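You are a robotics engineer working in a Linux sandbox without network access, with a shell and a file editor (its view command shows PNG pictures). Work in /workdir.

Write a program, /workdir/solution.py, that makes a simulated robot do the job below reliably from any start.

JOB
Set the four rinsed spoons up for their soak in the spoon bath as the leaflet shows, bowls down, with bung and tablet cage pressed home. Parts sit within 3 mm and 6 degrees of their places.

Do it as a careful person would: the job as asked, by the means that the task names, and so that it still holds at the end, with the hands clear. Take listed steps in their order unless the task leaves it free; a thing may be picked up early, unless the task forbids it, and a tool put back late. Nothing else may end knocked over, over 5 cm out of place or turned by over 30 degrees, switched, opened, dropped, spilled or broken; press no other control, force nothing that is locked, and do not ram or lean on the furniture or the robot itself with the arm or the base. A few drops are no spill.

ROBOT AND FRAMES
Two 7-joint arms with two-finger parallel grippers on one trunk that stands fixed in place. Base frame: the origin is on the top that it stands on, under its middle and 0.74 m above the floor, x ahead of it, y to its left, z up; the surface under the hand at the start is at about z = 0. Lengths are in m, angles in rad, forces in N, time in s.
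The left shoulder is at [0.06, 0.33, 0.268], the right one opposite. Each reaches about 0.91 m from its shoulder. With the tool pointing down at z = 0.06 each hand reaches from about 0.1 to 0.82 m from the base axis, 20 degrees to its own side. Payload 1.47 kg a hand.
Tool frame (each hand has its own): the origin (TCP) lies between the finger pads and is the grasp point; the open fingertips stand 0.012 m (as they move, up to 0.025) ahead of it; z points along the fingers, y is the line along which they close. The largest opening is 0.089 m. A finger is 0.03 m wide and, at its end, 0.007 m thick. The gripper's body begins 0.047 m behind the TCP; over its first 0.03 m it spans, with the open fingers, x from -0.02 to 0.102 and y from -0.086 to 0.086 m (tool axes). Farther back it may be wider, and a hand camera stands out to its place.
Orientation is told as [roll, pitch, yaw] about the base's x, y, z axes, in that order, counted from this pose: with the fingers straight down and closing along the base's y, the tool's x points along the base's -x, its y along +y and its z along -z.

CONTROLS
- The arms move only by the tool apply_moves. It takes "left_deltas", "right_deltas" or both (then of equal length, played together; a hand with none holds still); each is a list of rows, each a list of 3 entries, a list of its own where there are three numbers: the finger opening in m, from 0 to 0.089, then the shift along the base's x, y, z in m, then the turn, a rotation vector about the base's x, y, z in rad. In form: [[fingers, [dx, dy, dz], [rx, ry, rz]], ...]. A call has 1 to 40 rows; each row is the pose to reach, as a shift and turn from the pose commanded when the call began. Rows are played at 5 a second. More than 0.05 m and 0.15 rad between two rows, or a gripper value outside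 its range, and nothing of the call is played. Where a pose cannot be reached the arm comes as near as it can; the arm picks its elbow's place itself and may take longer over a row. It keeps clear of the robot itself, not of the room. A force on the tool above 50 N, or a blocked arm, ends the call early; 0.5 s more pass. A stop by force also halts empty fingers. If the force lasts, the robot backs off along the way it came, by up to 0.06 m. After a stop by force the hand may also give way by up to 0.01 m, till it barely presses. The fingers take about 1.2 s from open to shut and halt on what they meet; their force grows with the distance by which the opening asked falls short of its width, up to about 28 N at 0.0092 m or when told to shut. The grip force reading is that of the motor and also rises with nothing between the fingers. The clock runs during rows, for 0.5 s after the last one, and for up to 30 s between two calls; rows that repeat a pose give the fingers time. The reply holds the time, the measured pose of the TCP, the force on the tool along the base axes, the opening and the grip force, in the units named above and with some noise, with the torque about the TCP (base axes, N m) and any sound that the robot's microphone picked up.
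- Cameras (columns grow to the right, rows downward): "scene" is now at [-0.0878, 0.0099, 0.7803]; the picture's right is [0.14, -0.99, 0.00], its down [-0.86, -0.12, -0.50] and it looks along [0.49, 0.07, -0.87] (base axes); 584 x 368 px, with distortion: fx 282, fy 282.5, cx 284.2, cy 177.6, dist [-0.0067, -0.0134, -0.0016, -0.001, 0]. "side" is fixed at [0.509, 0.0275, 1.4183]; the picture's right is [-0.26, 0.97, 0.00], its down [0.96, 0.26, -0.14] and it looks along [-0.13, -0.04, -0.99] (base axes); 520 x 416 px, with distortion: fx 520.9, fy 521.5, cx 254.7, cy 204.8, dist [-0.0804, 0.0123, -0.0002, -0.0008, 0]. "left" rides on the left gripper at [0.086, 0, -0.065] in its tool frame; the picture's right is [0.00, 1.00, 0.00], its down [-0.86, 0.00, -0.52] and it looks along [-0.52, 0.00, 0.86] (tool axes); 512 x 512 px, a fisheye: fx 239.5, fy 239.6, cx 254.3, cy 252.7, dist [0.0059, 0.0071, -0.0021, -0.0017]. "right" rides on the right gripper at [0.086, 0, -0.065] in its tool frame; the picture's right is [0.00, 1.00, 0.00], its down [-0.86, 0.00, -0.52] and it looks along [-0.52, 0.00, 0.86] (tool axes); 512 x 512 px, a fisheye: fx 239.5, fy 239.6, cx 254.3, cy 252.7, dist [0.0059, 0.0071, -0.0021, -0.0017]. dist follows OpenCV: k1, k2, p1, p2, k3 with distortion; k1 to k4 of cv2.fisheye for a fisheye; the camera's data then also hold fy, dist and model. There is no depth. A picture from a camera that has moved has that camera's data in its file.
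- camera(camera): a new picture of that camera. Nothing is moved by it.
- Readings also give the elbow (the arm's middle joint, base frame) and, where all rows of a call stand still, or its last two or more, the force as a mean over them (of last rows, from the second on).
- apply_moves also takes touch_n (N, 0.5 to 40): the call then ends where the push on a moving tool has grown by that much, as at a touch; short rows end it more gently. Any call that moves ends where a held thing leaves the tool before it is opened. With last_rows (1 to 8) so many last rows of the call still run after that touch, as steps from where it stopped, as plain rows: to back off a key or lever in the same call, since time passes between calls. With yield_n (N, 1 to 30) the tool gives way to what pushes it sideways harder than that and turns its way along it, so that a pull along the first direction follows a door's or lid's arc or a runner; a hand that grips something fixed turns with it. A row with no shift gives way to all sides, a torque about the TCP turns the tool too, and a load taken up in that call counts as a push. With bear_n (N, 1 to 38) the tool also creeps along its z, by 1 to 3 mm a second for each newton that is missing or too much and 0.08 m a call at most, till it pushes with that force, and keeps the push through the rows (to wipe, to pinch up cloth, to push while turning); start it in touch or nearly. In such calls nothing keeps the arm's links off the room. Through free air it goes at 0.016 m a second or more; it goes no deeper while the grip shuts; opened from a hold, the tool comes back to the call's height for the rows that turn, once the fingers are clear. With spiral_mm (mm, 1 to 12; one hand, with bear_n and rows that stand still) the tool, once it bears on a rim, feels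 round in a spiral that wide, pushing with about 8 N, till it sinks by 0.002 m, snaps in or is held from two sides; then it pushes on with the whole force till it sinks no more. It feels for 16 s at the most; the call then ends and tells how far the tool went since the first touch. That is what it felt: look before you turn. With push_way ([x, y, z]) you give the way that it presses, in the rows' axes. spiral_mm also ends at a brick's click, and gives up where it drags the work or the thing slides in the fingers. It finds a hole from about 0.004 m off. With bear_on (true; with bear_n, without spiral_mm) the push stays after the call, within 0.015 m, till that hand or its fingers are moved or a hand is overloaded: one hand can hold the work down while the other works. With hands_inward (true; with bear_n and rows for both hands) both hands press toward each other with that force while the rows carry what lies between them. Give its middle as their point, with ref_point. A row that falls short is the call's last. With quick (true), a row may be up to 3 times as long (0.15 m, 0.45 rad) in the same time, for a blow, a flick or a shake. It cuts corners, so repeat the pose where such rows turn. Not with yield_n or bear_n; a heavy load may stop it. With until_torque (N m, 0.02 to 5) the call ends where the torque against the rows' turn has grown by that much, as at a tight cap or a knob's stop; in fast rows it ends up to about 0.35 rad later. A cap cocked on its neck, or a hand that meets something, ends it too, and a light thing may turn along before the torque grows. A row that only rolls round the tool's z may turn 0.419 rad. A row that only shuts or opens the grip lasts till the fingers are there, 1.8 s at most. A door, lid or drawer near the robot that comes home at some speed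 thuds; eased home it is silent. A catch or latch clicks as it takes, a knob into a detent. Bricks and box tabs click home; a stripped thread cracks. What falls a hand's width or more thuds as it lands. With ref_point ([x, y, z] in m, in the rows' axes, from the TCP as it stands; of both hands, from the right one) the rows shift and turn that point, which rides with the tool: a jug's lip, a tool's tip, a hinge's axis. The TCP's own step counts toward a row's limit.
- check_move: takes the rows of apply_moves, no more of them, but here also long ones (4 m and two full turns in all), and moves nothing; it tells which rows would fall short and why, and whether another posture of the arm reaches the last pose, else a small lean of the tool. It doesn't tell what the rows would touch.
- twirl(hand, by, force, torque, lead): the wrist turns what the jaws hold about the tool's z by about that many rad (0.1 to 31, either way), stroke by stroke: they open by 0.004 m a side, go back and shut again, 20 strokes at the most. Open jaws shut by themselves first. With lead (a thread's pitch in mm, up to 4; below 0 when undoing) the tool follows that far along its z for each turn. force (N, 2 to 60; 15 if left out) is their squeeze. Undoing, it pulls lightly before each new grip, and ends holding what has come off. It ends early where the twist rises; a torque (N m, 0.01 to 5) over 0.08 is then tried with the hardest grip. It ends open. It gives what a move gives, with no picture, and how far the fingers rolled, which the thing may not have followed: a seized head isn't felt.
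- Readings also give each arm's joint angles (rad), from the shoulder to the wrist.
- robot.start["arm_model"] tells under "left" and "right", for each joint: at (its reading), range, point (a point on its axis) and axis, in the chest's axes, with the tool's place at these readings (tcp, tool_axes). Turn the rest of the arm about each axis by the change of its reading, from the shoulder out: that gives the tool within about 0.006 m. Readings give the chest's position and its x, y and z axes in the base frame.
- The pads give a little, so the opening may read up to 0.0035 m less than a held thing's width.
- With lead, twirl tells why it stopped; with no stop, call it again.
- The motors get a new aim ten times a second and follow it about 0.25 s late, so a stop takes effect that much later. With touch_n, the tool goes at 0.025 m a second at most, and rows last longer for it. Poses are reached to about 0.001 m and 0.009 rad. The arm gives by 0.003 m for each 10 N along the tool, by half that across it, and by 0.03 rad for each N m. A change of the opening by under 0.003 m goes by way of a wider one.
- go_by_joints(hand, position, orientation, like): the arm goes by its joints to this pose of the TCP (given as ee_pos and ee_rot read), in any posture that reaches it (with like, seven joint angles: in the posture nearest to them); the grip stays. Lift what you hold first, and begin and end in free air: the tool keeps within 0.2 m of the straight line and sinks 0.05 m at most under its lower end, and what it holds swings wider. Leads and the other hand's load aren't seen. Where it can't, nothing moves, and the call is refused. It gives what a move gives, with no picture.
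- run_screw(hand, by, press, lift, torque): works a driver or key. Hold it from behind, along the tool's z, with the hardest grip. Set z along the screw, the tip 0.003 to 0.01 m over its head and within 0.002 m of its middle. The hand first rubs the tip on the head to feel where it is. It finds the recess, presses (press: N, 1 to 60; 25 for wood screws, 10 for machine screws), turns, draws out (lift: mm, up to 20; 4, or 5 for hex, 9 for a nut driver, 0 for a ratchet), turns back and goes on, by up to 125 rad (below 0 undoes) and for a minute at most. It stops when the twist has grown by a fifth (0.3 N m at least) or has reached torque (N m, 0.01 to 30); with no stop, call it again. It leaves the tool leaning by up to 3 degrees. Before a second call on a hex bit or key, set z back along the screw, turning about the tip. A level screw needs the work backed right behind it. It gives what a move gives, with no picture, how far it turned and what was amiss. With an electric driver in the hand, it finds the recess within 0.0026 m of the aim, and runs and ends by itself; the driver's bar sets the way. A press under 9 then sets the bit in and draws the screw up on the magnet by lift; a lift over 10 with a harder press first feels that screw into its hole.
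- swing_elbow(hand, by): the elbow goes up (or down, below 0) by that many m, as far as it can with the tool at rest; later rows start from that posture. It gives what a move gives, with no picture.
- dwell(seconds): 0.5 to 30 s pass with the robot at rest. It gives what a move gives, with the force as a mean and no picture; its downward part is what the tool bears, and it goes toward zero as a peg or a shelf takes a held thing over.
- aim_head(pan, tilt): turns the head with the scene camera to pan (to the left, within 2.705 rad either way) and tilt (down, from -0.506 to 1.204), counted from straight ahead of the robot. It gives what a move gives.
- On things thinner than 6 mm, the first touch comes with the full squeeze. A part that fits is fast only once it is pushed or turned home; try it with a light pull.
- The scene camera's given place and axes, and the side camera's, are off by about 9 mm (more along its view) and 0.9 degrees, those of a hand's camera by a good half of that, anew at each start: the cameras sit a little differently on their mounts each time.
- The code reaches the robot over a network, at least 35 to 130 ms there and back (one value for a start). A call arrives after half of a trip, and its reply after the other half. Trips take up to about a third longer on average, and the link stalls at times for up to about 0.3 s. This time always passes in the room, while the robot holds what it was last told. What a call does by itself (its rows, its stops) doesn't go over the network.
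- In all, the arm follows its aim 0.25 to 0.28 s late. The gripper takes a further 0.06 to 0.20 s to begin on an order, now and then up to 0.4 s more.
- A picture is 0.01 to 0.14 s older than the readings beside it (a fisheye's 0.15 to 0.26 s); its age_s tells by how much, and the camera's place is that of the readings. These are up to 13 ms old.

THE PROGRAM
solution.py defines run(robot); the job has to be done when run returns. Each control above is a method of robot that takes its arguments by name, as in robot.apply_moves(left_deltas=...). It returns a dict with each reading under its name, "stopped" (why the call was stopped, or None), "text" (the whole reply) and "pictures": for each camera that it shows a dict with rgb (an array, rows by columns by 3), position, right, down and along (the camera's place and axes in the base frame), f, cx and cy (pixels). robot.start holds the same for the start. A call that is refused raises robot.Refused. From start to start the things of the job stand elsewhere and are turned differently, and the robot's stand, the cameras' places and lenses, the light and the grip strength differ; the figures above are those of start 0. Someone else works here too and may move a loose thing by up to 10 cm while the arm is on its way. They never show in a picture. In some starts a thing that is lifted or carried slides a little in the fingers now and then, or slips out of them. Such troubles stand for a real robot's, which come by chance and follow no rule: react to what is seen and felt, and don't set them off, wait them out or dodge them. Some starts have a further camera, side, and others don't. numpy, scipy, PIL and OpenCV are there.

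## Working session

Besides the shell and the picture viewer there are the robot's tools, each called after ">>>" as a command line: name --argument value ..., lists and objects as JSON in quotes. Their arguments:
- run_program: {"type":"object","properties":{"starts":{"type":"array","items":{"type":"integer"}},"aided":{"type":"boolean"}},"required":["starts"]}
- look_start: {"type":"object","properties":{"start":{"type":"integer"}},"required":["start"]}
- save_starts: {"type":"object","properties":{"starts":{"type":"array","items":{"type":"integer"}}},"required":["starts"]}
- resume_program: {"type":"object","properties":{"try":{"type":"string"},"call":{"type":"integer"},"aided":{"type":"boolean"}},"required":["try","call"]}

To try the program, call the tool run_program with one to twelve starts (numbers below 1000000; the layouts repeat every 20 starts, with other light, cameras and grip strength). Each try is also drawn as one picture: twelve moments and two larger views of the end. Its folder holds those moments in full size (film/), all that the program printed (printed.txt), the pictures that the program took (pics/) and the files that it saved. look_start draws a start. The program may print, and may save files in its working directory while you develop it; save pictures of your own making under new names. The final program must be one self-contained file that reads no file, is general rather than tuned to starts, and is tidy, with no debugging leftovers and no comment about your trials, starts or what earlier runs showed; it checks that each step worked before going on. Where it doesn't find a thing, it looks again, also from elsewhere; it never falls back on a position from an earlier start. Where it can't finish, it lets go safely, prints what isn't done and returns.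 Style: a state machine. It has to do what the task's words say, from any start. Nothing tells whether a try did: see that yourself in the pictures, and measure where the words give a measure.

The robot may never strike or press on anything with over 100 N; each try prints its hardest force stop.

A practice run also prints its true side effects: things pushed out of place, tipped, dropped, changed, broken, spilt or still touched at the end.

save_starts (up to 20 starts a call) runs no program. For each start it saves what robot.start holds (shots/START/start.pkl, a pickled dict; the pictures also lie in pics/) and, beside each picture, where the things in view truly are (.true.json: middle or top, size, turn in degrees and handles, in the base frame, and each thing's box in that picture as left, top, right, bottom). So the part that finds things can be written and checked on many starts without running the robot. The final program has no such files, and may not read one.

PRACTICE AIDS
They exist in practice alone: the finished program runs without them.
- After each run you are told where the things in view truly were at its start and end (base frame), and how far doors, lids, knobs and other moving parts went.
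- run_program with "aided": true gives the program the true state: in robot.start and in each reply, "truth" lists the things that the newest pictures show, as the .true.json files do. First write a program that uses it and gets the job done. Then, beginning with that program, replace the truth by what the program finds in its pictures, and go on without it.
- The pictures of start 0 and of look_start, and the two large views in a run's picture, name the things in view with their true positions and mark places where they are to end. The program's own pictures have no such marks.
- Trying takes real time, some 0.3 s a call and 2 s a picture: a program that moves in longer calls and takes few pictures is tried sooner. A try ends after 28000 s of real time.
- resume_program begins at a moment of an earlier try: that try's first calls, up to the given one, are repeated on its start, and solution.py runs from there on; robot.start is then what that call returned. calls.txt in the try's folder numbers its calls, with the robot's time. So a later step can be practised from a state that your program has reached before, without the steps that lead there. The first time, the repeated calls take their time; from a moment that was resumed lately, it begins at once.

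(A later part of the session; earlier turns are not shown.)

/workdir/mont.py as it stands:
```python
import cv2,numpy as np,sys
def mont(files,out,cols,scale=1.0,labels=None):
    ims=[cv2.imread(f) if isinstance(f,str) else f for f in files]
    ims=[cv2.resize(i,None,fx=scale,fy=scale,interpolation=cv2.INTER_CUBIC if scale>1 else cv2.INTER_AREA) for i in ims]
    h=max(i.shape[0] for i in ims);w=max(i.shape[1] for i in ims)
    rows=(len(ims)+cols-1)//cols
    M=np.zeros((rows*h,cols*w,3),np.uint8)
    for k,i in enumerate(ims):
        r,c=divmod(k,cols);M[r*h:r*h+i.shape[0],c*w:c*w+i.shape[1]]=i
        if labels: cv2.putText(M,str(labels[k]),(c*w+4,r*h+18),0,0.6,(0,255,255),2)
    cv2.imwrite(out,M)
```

View /workdir/pics/m1.png

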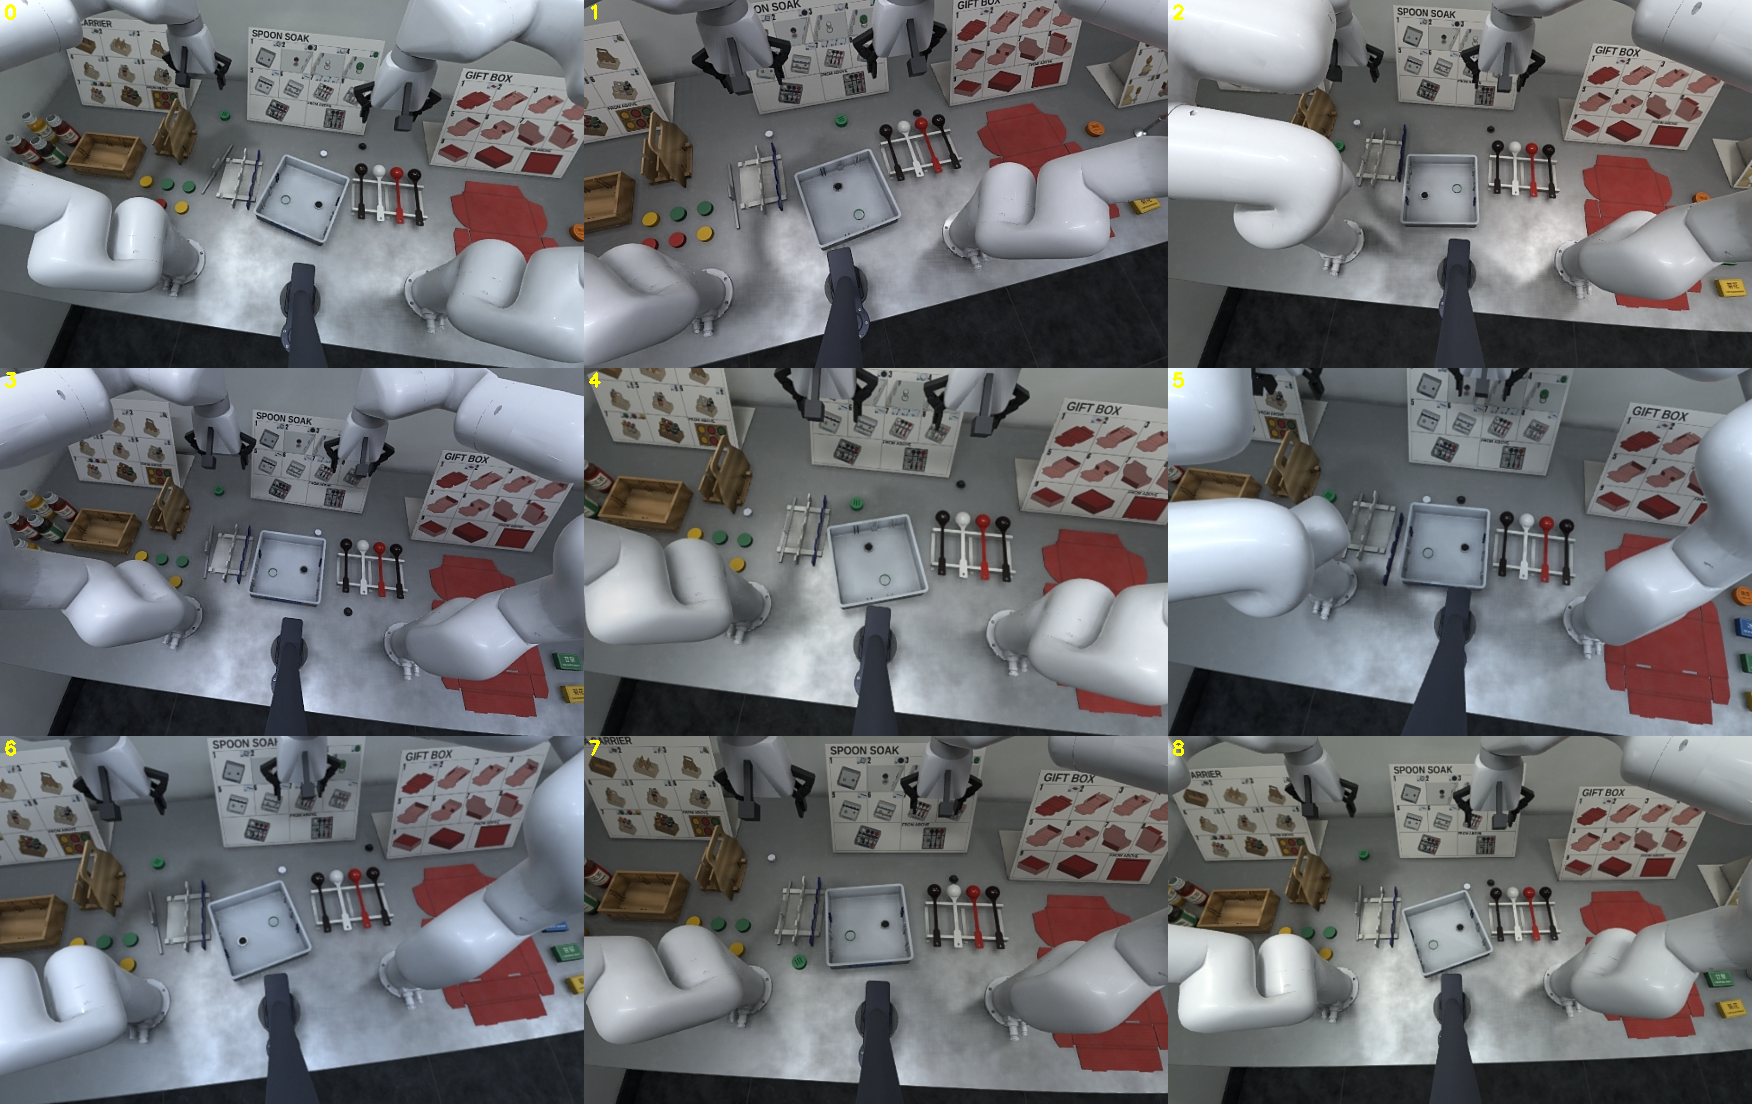

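View /workdir/pics/m2.png

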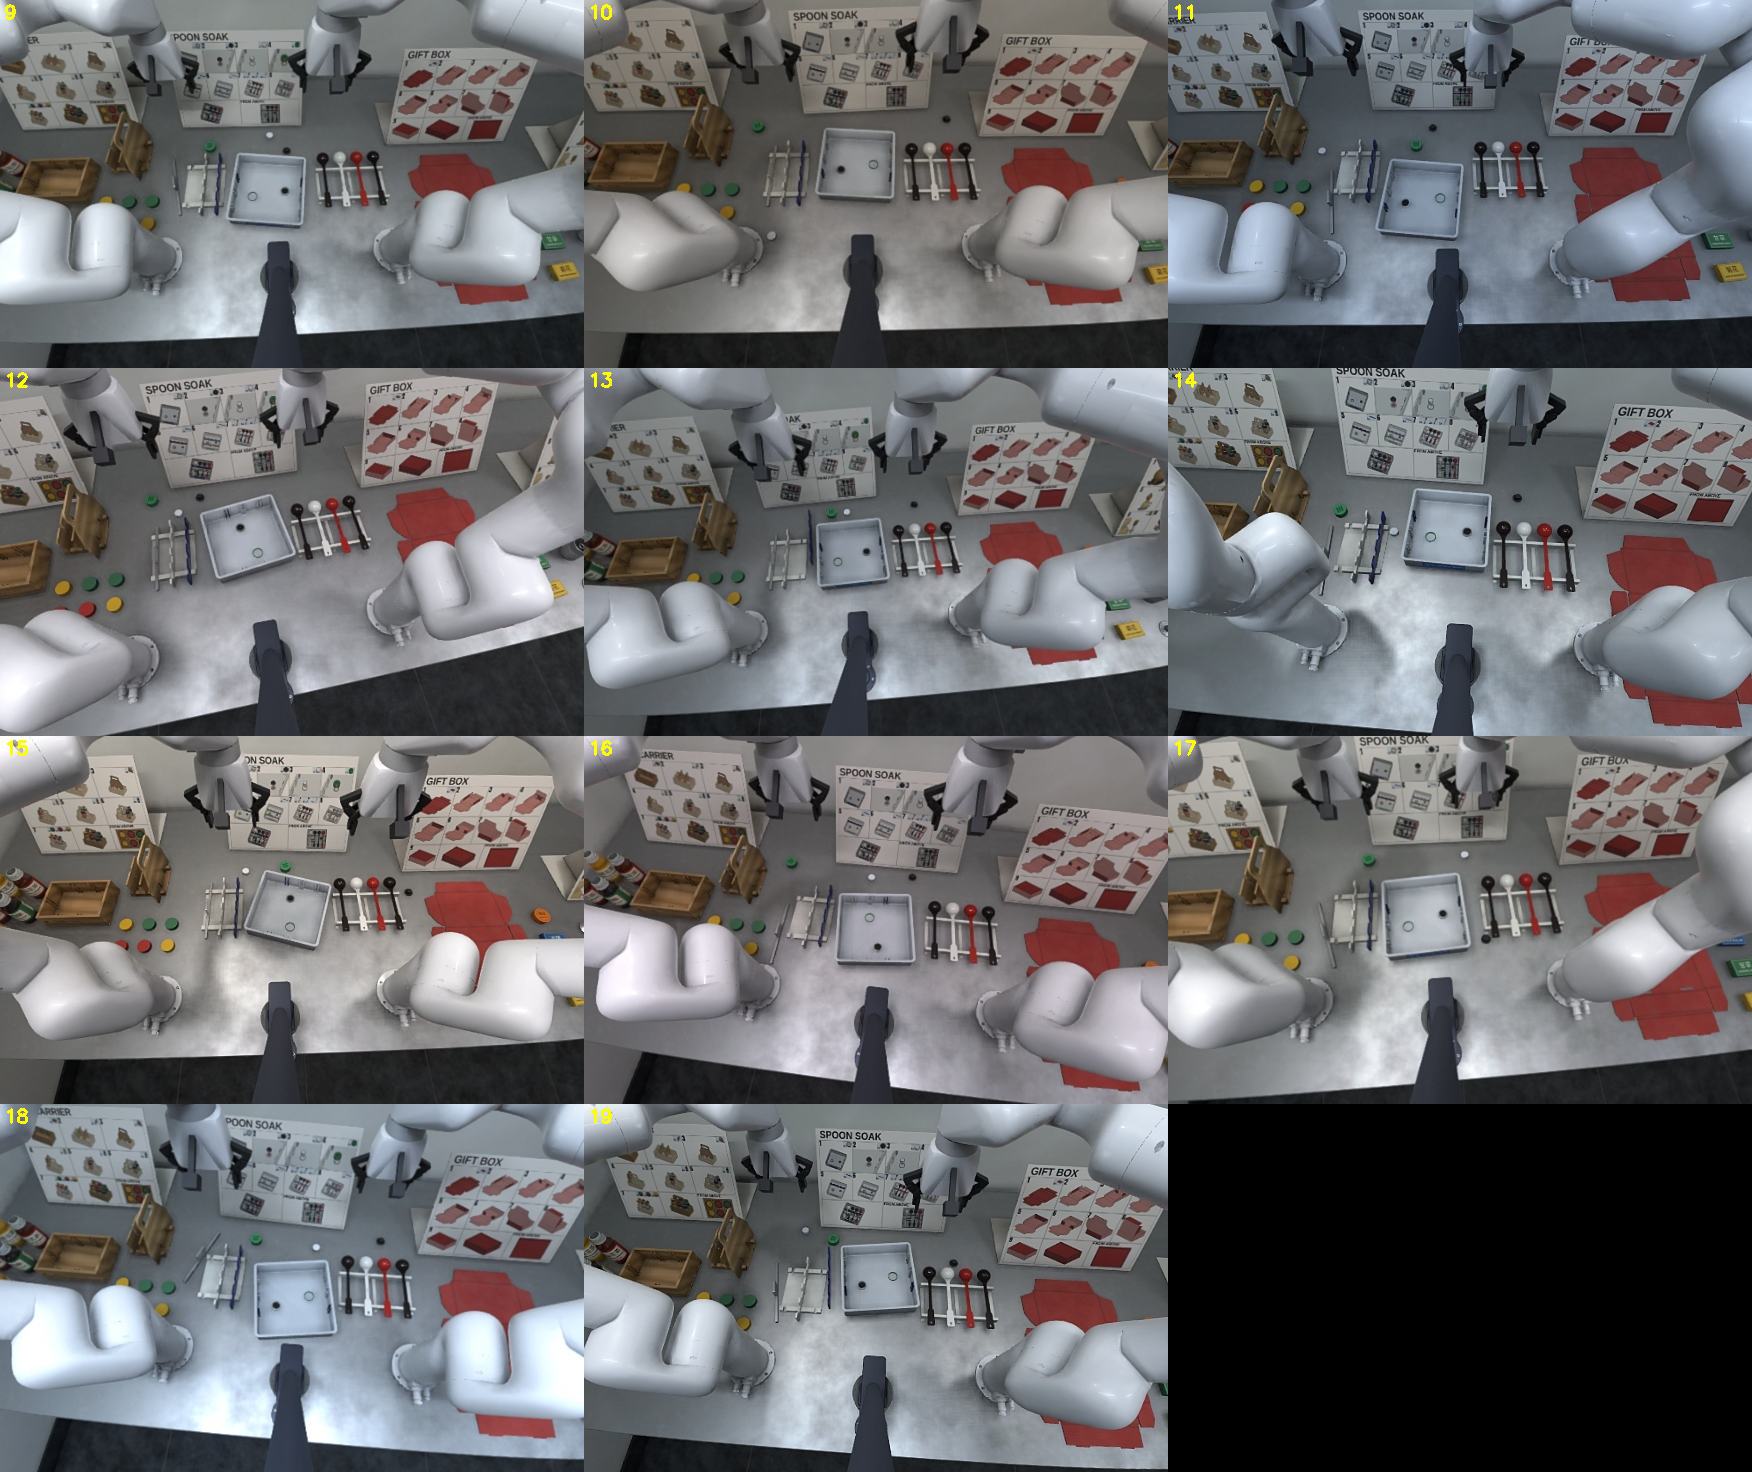

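```bash
cd /workdir; cat > lib0.py <<'E'
import numpy as np, cv2, pickle, json
from scipy.spatial.transform import Rotation as Rot
R0=np.diag([-1.,1.,-1.])
def rpy(r,p,y): return Rot.from_euler('xyz',[r,p,y]).as_matrix()@R0
class Arm:
    def __init__(s,robot,side):
        s.r=robot;s.side=side;st=robot.start
        s.p=np.array(st[side+'_ee_pos']);s.R=rpy(*st[side+'_ee_rot']);s.g=0.089;s.last=st
    def move(s,p=None,R=None,g=None,step=0.04,astep=0.13,hold=0,**kw):
        p=s.p if p is None else np.array(p,float);R=s.R if R is None else R;g=s.g if g is None else g
        while True:
            d=p-s.p;rv=Rot.from_matrix(R@s.R.T).as_rotvec()
            n=max(1,int(np.ceil(max(np.linalg.norm(d)/step,np.linalg.norm(rv)/astep))))
            m=min(n,40-hold)
            rows=[[g,list(d*(i+1)/n),list(rv*(i+1)/n)] for i in range(m)]
            rows+=[rows[-1]]*hold
            o=s.r.apply_moves(**{s.side+'_deltas':rows},**kw);s.last=o;s.g=g
            if o['stopped']:
                print('stopped',o['stopped']);s.p=np.array(o[s.side+'_ee_pos']);s.R=rpy(*o[s.side+'_ee_rot']);return o
            s.p=s.p+d*m/n;s.R=Rot.from_rotvec(rv*m/n).as_matrix()@s.R
            if m==n: return o
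    def pic(s): return s.r.camera(camera=s.side)
E
cat lib0.py > solution.py; cat >> solution.py <<'E'
def run(robot):
    L=Arm(robot,'left');R=Arm(robot,'right')
    o=L.move([0.35,0.40,0.33],rpy(0,0,0))
    print(o['text']);print(o.keys(),o['pictures'].keys())
    for y in (0.13,0.0,-0.13):
        for (x,z,p) in ((0.53,0.25,-0.55),(0.53,0.16,-0.55)):
            o=R.move([x,y,z],rpy(0,p,0),hold=1);print(o['right_ee_pos'],o['right_ee_rot'])
            o=R.pic()
    print(o['text'])
    o=R.move([0.45,0.0,0.3],rpy(0,0,0),hold=1);R.pic()
    o=R.move([0.31,0.02,0.12],rpy(0,0,0),hold=1);R.pic()
    o=R.move([0.30,0.02,0.16],rpy(0,0.5,0),hold=1);R.pic()
    o=R.move([0.34,-0.23,0.12],rpy(0,0,0),hold=1);R.pic()
    o=R.move([0.34,-0.23,0.3],rpy(0,0,0),hold=1);R.pic()
    o=L.move([0.36,0.23,0.3],rpy(0,0,0),hold=1);L.pic()
    o=L.move([0.36,0.23,0.12],rpy(0,0,0),hold=1);L.pic()
E
```

```text
(no output)
```

>>> run_program --starts '[0]' --aided true

```text
start 0: the program ran to its end; ended at 26 s after 27 calls; force stops 0; side effects: none; picture: runs/002_start0/film.png
truly, at the start (base frame, m): spoon bath middle [0.282, 0.022, 0.026], turned -107.0 degrees; sterilising tablet middle [0.466, -0.031, 0.007], turned -120.0 degrees; blue comb middle [0.334, 0.18, 0.021], turned 0.0 degrees; white comb middle [0.334, 0.225, 0.021], turned 0.0 degrees; steel weight bar middle [0.367, 0.308, 0.019], turned -15.0 degrees; white dosing spoon middle [0.334, -0.207, 0.034], turned 0.0 degrees; brown dosing spoon middle [0.334, -0.317, 0.034], turned 0.0 degrees; brown dosing spoon middle [0.334, -0.152, 0.034], turned 0.0 degrees; red dosing spoon middle [0.334, -0.262, 0.034], turned 0.0 degrees; drain bung middle [0.515, -0.161, 0.008], turned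 136.0 degrees; tablet cage middle [0.591, 0.338, 0.009], turned 83.0 degrees; handle board middle [0.449, 0.435, 0.089], turned 0.0 degrees; short divider middle [0.449, 0.475, 0.037], turned 0.0 degrees; short divider middle [0.449, 0.515, 0.037], turned 0.0 degrees; green bottle cap middle [0.286, 0.38, 0.008], turned 90.0 degrees; green bottle cap middle [0.286, 0.45, 0.008], turned 90.0 degrees
truly, at the end (base frame, m): spoon bath middle [0.282, 0.022, 0.026], turned -107.0 degrees; sterilising tablet middle [0.466, -0.031, 0.007], turned -120.0 degrees; blue comb middle [0.334, 0.18, 0.021], turned 0.0 degrees; white comb middle [0.334, 0.225, 0.021], turned 0.0 degrees; steel weight bar middle [0.367, 0.308, 0.019], turned -15.0 degrees; white dosing spoon middle [0.334, -0.207, 0.034], turned 0.0 degrees; brown dosing spoon middle [0.334, -0.317, 0.034], turned 0.0 degrees; brown dosing spoon middle [0.334, -0.152, 0.034], turned 0.0 degrees; red dosing spoon middle [0.334, -0.262, 0.034], turned 0.0 degrees; drain bung middle [0.515, -0.161, 0.008], turned 136.0 degrees; tablet cage middle [0.591, 0.338, 0.009], turned 83.0 degrees; green bottle cap middle [0.286, 0.38, 0.008], turned 90.0 degrees; handle board middle [0.449, 0.435, 0.089], turned 0.0 degrees; yellow bottle cap middle [0.214, 0.38, 0.008], turned 90.0 degrees; green bottle cap middle [0.286, 0.45, 0.008], turned 90.0 degrees; short divider middle [0.449, 0.475, 0.037], turned 0.0 degrees
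truly, parts that move: red gift box left lid wing turns from 90 (shut) to 0 (open) degrees: 0 at the start, 0 to 0 on the way, 0 at the end; red gift box left back ear turns from 90 (shut) to 0 (open) degrees: 0 at the start, 0 to 0 on the way, 0 at the end; red gift box left side turns from 90 (shut) to 0 (open) degrees: 0 at the start, 0 to 0 on the way, 0 at the end
time: 1.4
left_ee_pos: [0.3511, 0.4012, 0.3319]
left_ee_rot: [-0.002, -0.007, 0.002]
left_ft_force: [0.4, 0.3, 0.6]
left_torque: [-0.05, 0.0, -0.02]
left_grip_width: 0.0887
left_finger_force: 0.1
left_joint angles: [0.922, -0.949, -0.696, 2.25, -0.553, 1.684, -2.745]
left_elbow: [-0.0406, 0.5214, 0.4716]
right_ee_pos: [0.3638, -0.1446, 0.3129]
right_ee_rot: [0.0, 0.0, 0.0]
right_ft_force: [0.2, -0.7, 0.2]
right_torque: [-0.01, 0.02, 0.02]
right_grip_width: 0.0887
right_finger_force: 0.0
right_joint angles: [1.093, -0.471, -0.436, 2.199, -0.195, 1.379, -2.405]
right_elbow: [0.0385, -0.4205, 0.5517]
left joints allow a turn about the tool's z of: [1.222, -6.283]
chest position: [-0.0001, 0.0, 0.268]
chest axes: [[1.0, 0.0001, 0.0], [-0.0001, 1.0, 0.0], [0.0, 0.0, 1.0]]
head pan, tilt: [0.138, 1.051]
dict_keys(['stopped', 'text', 'time', 'left_ee_pos', 'left_ee_rot', 'left_ft_force', 'left_torque', 'left_grip_width', 'left_finger_force', 'left_joint angles', 'left_elbow', 'right_ee_pos', 'right_ee_rot', 'right_ft_force', 'right_torque', 'right_grip_width', 'right_finger_force', 'right_joint angles', 'right_elbow', "left joints allow a turn about the tool's z of", 'chest position', 'chest axes', 'head pan, tilt', 'truth', 'pictures']) dict_keys([])
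[0.5318, 0.1288, 0.2501] [0.0, -0.548, 0.002]
[0.5319, 0.1308, 0.1612] [0.002, -0.55, 0.0]
[0.5298, 0.002, 0.2503] [0.002, -0.55, 0.0]
[0.5303, 0.0025, 0.1602] [0.0, -0.55, 0.0]
[0.5278, -0.1298, 0.2514] [0.002, -0.548, 0.0]
[0.5273, -0.1315, 0.16] [0.0, -0.55, 0.0]
taken
```

```bash
cd /workdir; ls runs/002_start0 runs/002_start0/*; cat runs/002_start0/calls.txt | cut -c1-200
```

```text
runs/002_start0/calls.txt
runs/002_start0/film.png
runs/002_start0/printed.txt
runs/002_start0/solution.py

runs/002_start0:
calls.txt
film
film.png
pics
printed.txt
solution.py

runs/002_start0/film:
00_0s.png
01_0s.png
02_5s.png
03_5s.png
04_12s.png
05_12s.png
06_18s.png
07_18s.png
08_24s.png
09_24s.png
10_26s.png
11_26s.png

runs/002_start0/pics:
000_left.json
000_left.png
000_right.json
000_right.png
000_scene.json
000_scene.png
000_side.json
000_side.png
003_right.json
003_right.png
006_right.json
006_right.png
008_right.json
008_right.png
010_right.json
010_right.png
012_right.json
012_right.png
015_right.json
015_right.png
017_right.json
017_right.png
019_right.json
019_right.png
022_right.json
022_right.png
024_right.json
024_right.png
026_right.json
026_right.png
029_left.json
029_left.png
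031_left.json
031_left.png
1 1.4 s apply_moves
2 4.0 s apply_moves
3 4.0 s camera
4 5.4 s apply_moves
5 5.5 s camera
6 7.0 s apply_moves
7 7.1 s camera
8 8.5 s apply_moves
9 8.5 s camera
10 10.3 s apply_moves
11 10.3 s camera
12 11.7 s apply_moves
13 11.8 s camera
14 13.9 s apply_moves
15 14.0 s camera
16 16.0 s apply_moves
17 16.0 s camera
18 17.6 s apply_moves
19 17.7 s camera
20 19.9 s apply_moves
21 19.9 s camera
22 21.7 s apply_moves
23 21.8 s camera
24 23.6 s apply_moves
25 23.6 s camera
26 25.4 s apply_moves
27 25.5 s camera
```

View /workdir/runs/002_start0/film.png

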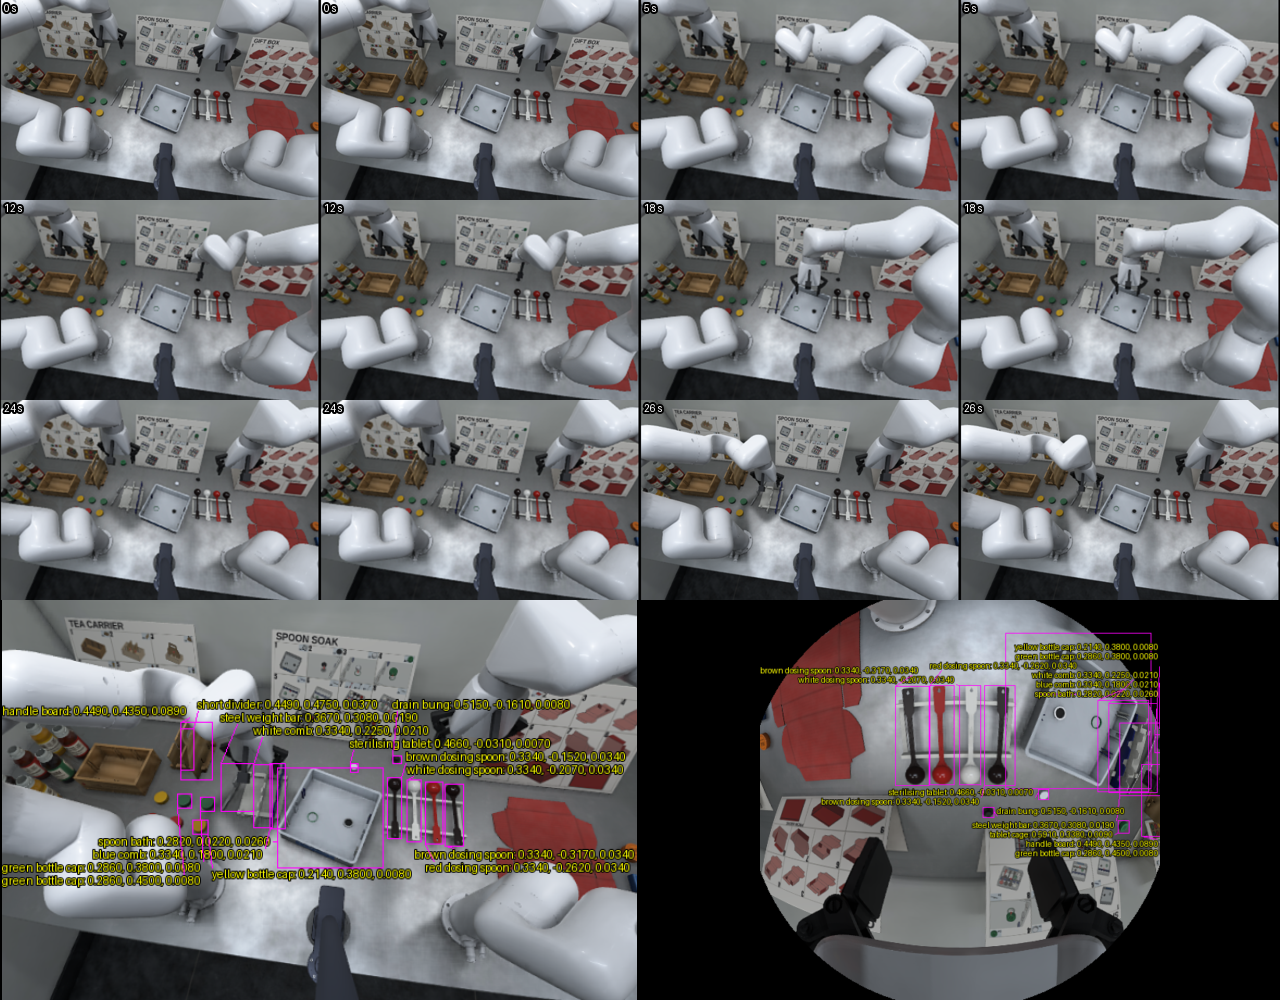

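```bash
cd /workdir; python3 -c "
from mont import *
d='runs/002_start0/pics/'
ims=[cv2.rotate(cv2.imread(d+f'{i:03d}_right.png'),cv2.ROTATE_180) for i in (3,8,12,6,10,15)]
mont(ims,'pics/m1.png',3,1.25)
"
```

```text
(no output)
```

View /workdir/pics/m1.png

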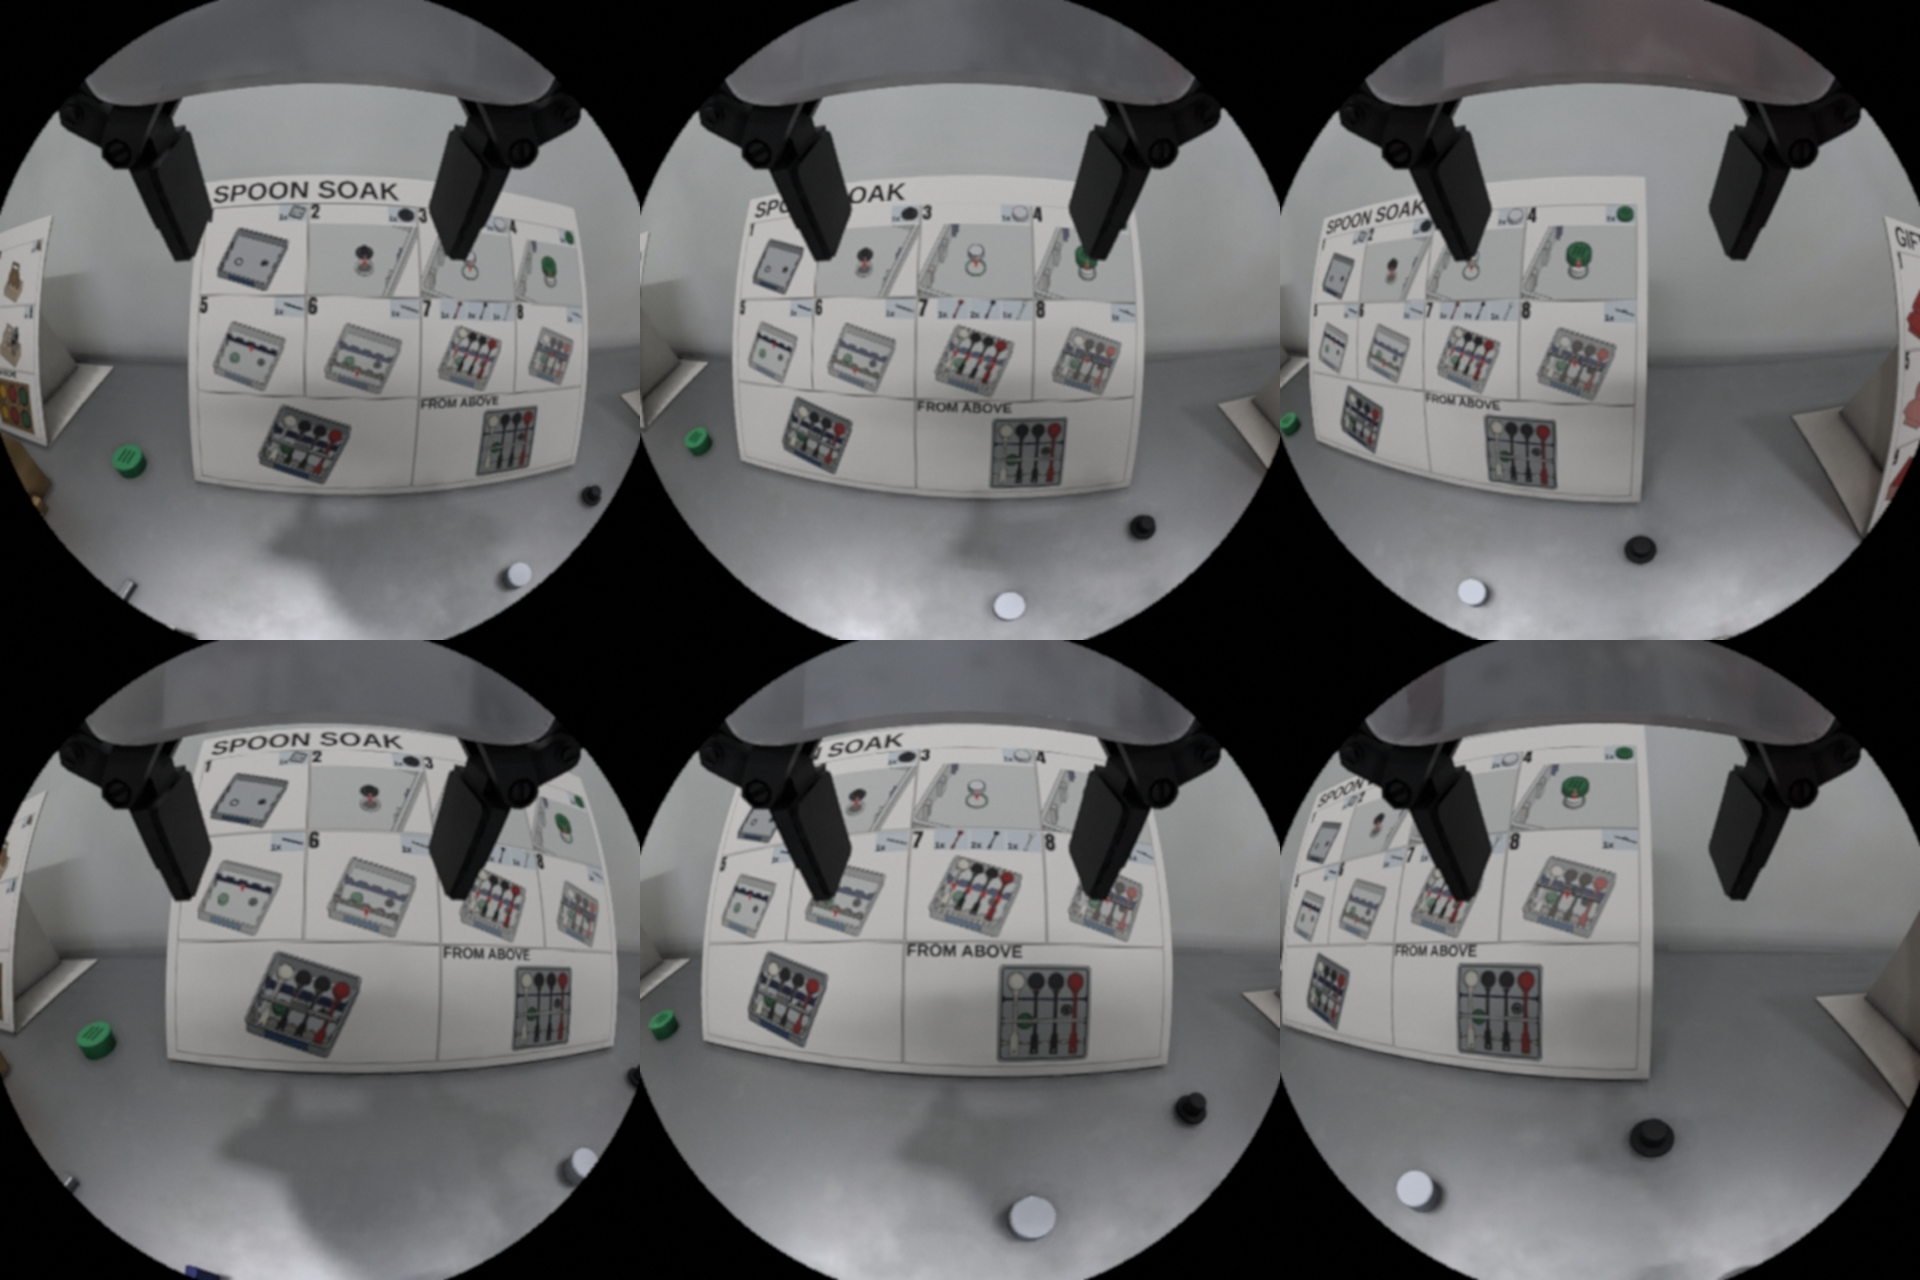

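```bash
cd /workdir; python3 -c "
from mont import *
d='runs/002_start0/pics/'
ims=[cv2.rotate(cv2.imread(d+f),cv2.ROTATE_180) for f in ('019_right.png','022_right.png','024_right.png','031_left.png')]
mont(ims,'pics/m1.png',2,1.75)
"
```

```text
(no output)
```

View /workdir/pics/m1.png

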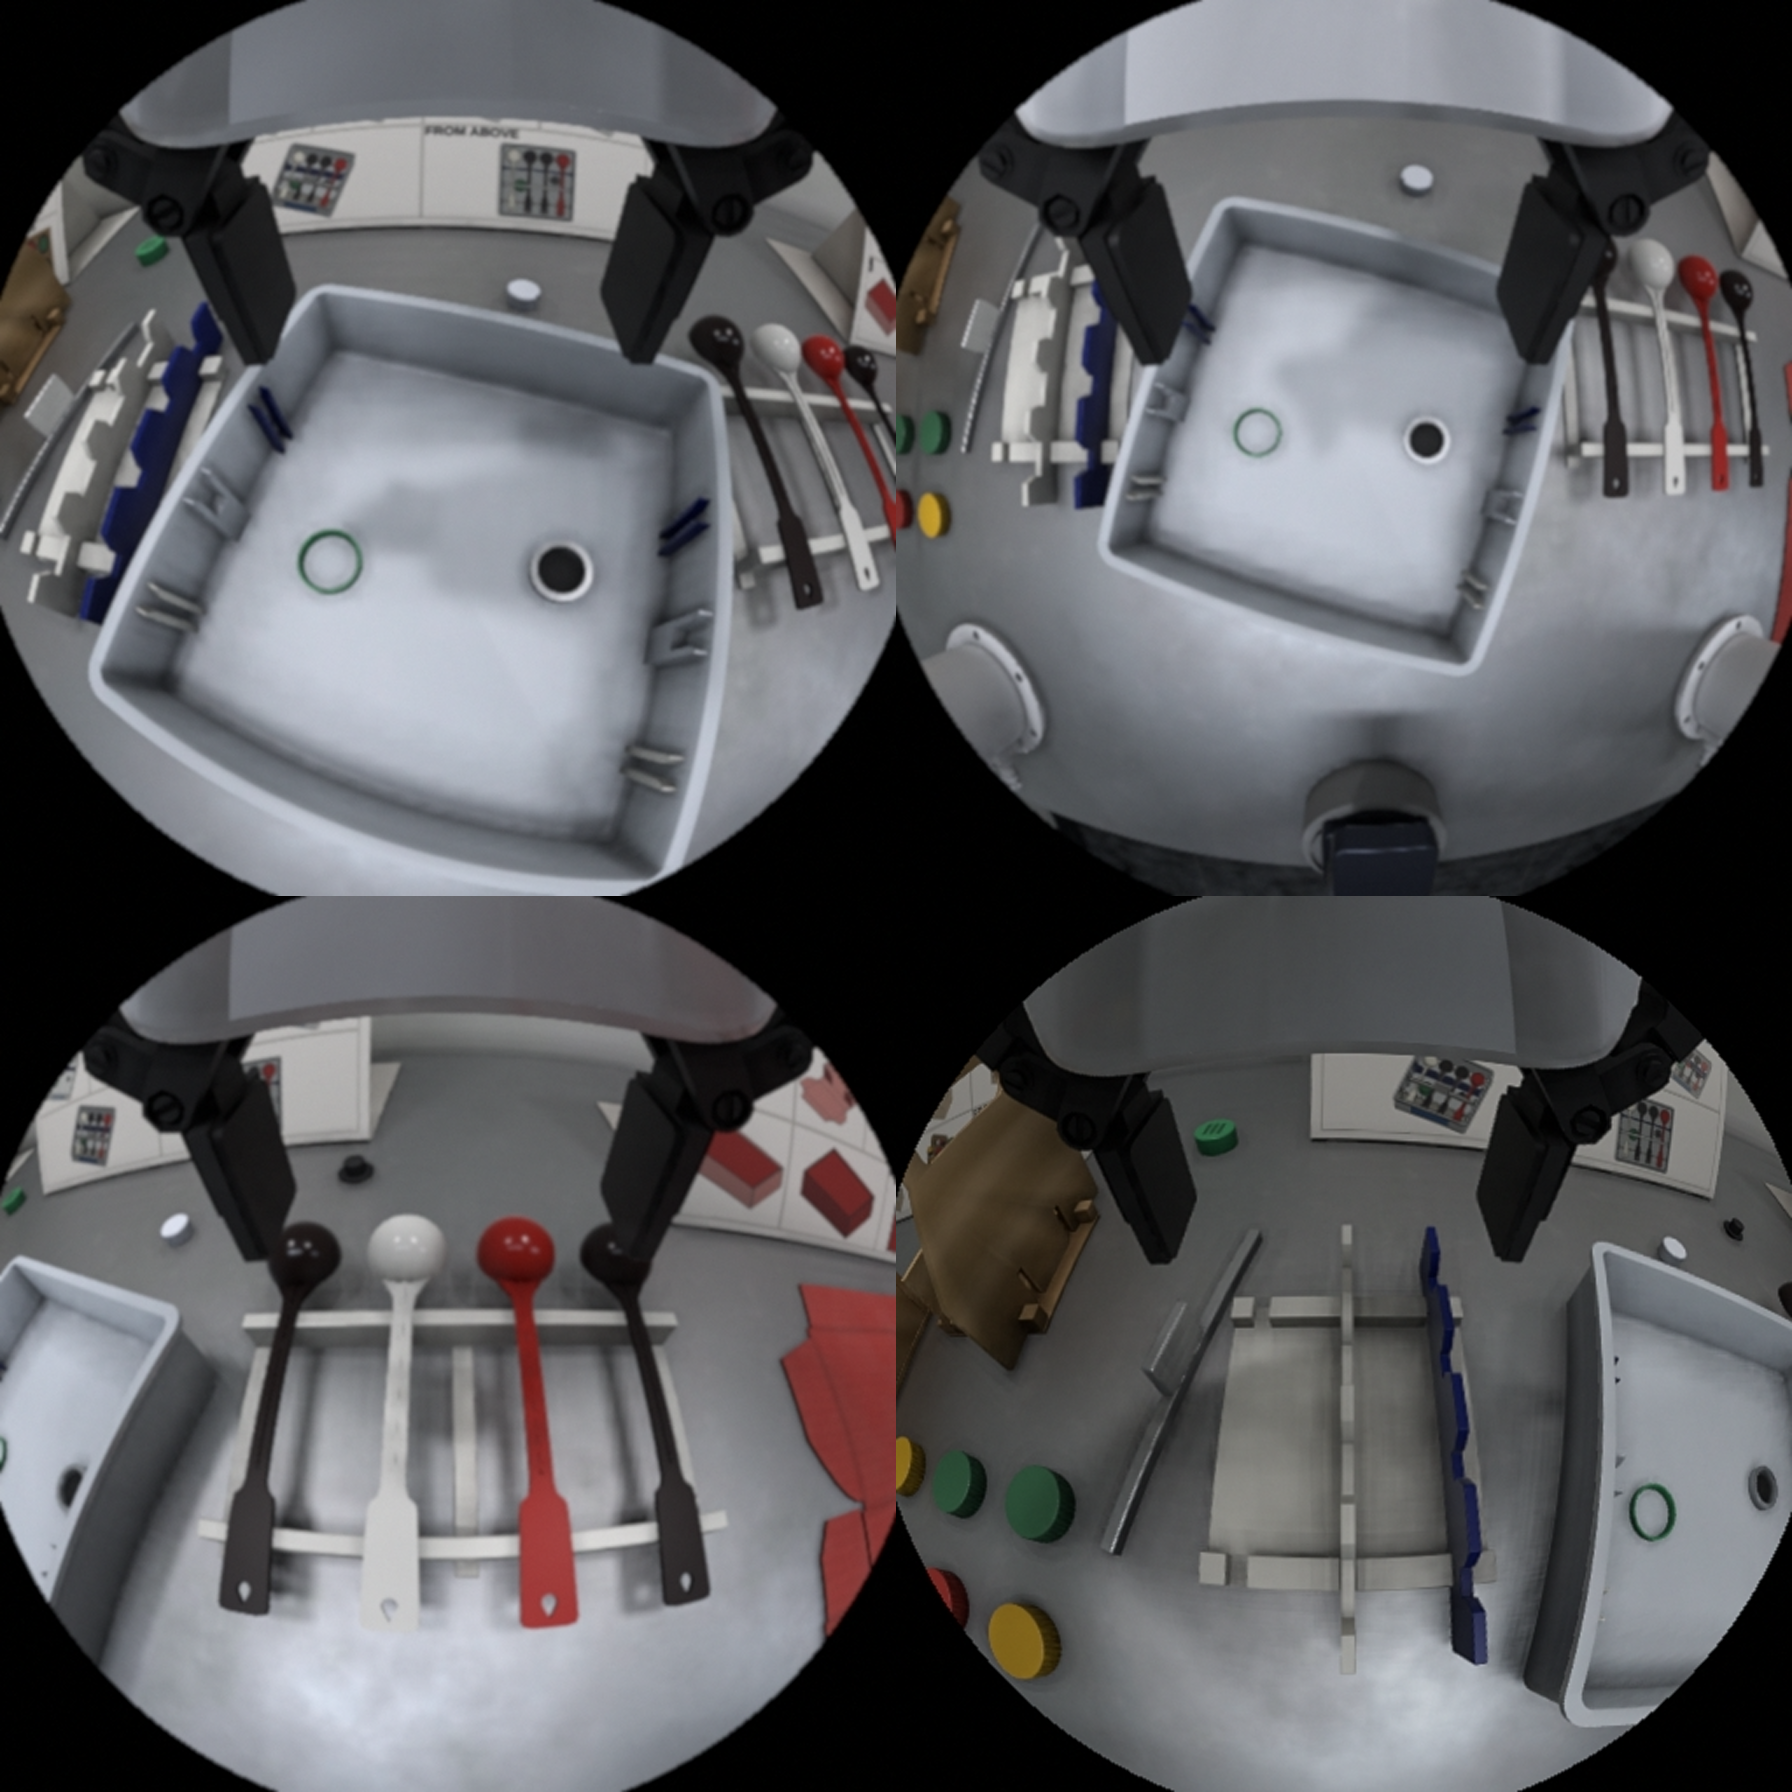

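```bash
cd /workdir; cat > geo.py <<'E'
import numpy as np, cv2, json, pickle, glob
from scipy.spatial.transform import Rotation as Rot
def load(png):
    c=json.load(open(png[:-4]+'.json')); c={k:(np.array(v) if isinstance(v,list) else v) for k,v in c.items()}
    c['rgb']=cv2.imread(png)[:,:,::-1].copy(); return c
def axes(c):
    M=np.array([c['right'],c['down'],c['along']]);u,s,vt=np.linalg.svd(M);return u@vt
def proj(c,P,R=None,t=None):
    R=axes(c) if R is None else R;t=c['position'] if t is None else t
    q=(np.asarray(P,float)-t)@R.T;d=c['dist']
    if c['model']=='fisheye':
        r=np.hypot(q[...,0],q[...,1])+1e-12;th=np.arctan2(r,q[...,2]);t2=th*th
        td=th*(1+t2*(d[0]+t2*(d[1]+t2*(d[2]+t2*d[3]))));x=q[...,0]*td/r;y=q[...,1]*td/r
    else:
        x=q[...,0]/q[...,2];y=q[...,1]/q[...,2];r2=x*x+y*y;k=1+r2*(d[0]+r2*(d[1]+r2*d[4]))
        x,y=x*k+2*d[2]*x*y+d[3]*(r2+2*x*x),y*k+d[2]*(r2+2*y*y)+2*d[3]*x*y
    return np.stack([c['f']*x+c['cx'],c['fy']*y+c['cy']],-1)
def ray(c,uv,R=None):
    R=axes(c) if R is None else R
    uv=np.asarray(uv,float);x=(uv[...,0]-c['cx'])/c['f'];y=(uv[...,1]-c['cy'])/c['fy'];d=c['dist']
    td=np.hypot(x,y)+1e-12;th=td.copy()
    for _ in range(8):
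        t2=th*th;th=td/(1+t2*(d[0]+t2*(d[1]+t2*(d[2]+t2*d[3]))))
    return np.stack([np.sin(th)*x/td,np.sin(th)*y/td,np.cos(th)],-1)@R
def warp(c,o,u,v,w,h,res,R=None,t=None):
    a,b=np.meshgrid((np.arange(w)-w/2)*res,(np.arange(h)-h/2)*res)
    P=np.array(o)+a[...,None]*np.array(u)+b[...,None]*np.array(v)
    m=proj(c,P,R,t).astype(np.float32)
    return cv2.remap(c['rgb'][:,:,::-1].copy(),m[...,0],m[...,1],cv2.INTER_CUBIC)
def tri(cs,uvs):
    A=np.zeros((3,3));b=np.zeros(3)
    for c,uv in zip(cs,uvs):
        d=ray(c,uv);M=np.eye(3)-np.outer(d,d);A+=M;b+=M@c['position']
    return np.linalg.solve(A,b)
E
python3 - <<'E'
import sys;sys.path.insert(0,'/workdir')
from geo import *;from mont import *
d='/workdir/runs/002_start0/pics/'
cs=[load(d+f'{i:03d}_right.png') for i in (3,8,12,6,10,15)]
f=lambda x,y,k:(511-(x-640*(k%3))/1.25,511-(y-640*(k//3))/1.25)
br=tri([cs[1],cs[2],cs[4],cs[5]],[f(1130,487,1),f(1640,501,2),f(1167,1064,4),f(1648,1078,5)])
bl=tri([cs[0],cs[1],cs[3],cs[4]],[f(194,480,0),f(741,461,1),f(167,1057,3),f(703,1040,4)])
tr=tri([cs[0],cs[2]],[f(574,208,0),f(1645,177,2)])
print(br,bl,tr)
ims=[]
for i in range(20):
    T=[t for g in glob.glob(f'/workdir/shots/{i}/pics/*.true.json') for t in json.load(open(g))['things'] if 'soak leaflet' in t['name']]
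    if not T: continue
    t=T[0];a=np.radians(t['yaw']+90);fw=np.array([np.cos(a),np.sin(a),0]);u=np.array([np.sin(a),-np.cos(a),0])
    up=fw*0.5+np.array([0,0,0.866])
    o=np.array(t['centre'])*[1,1,0]-fw*0.09+up*0.09
    for s in ('left','right'):
        ims.append(warp(load(f'/workdir/shots/{i}/pics/000_{s}.png'),o,u,-up,300,140,0.0015))
mont(ims,'/workdir/pics/m1.png',6)
E
```

```text
[ 0.55717799 -0.16520917  0.00946048] [0.57620241 0.25367169 0.00609761] [ 0.71038944 -0.17146525  0.26637507]
```

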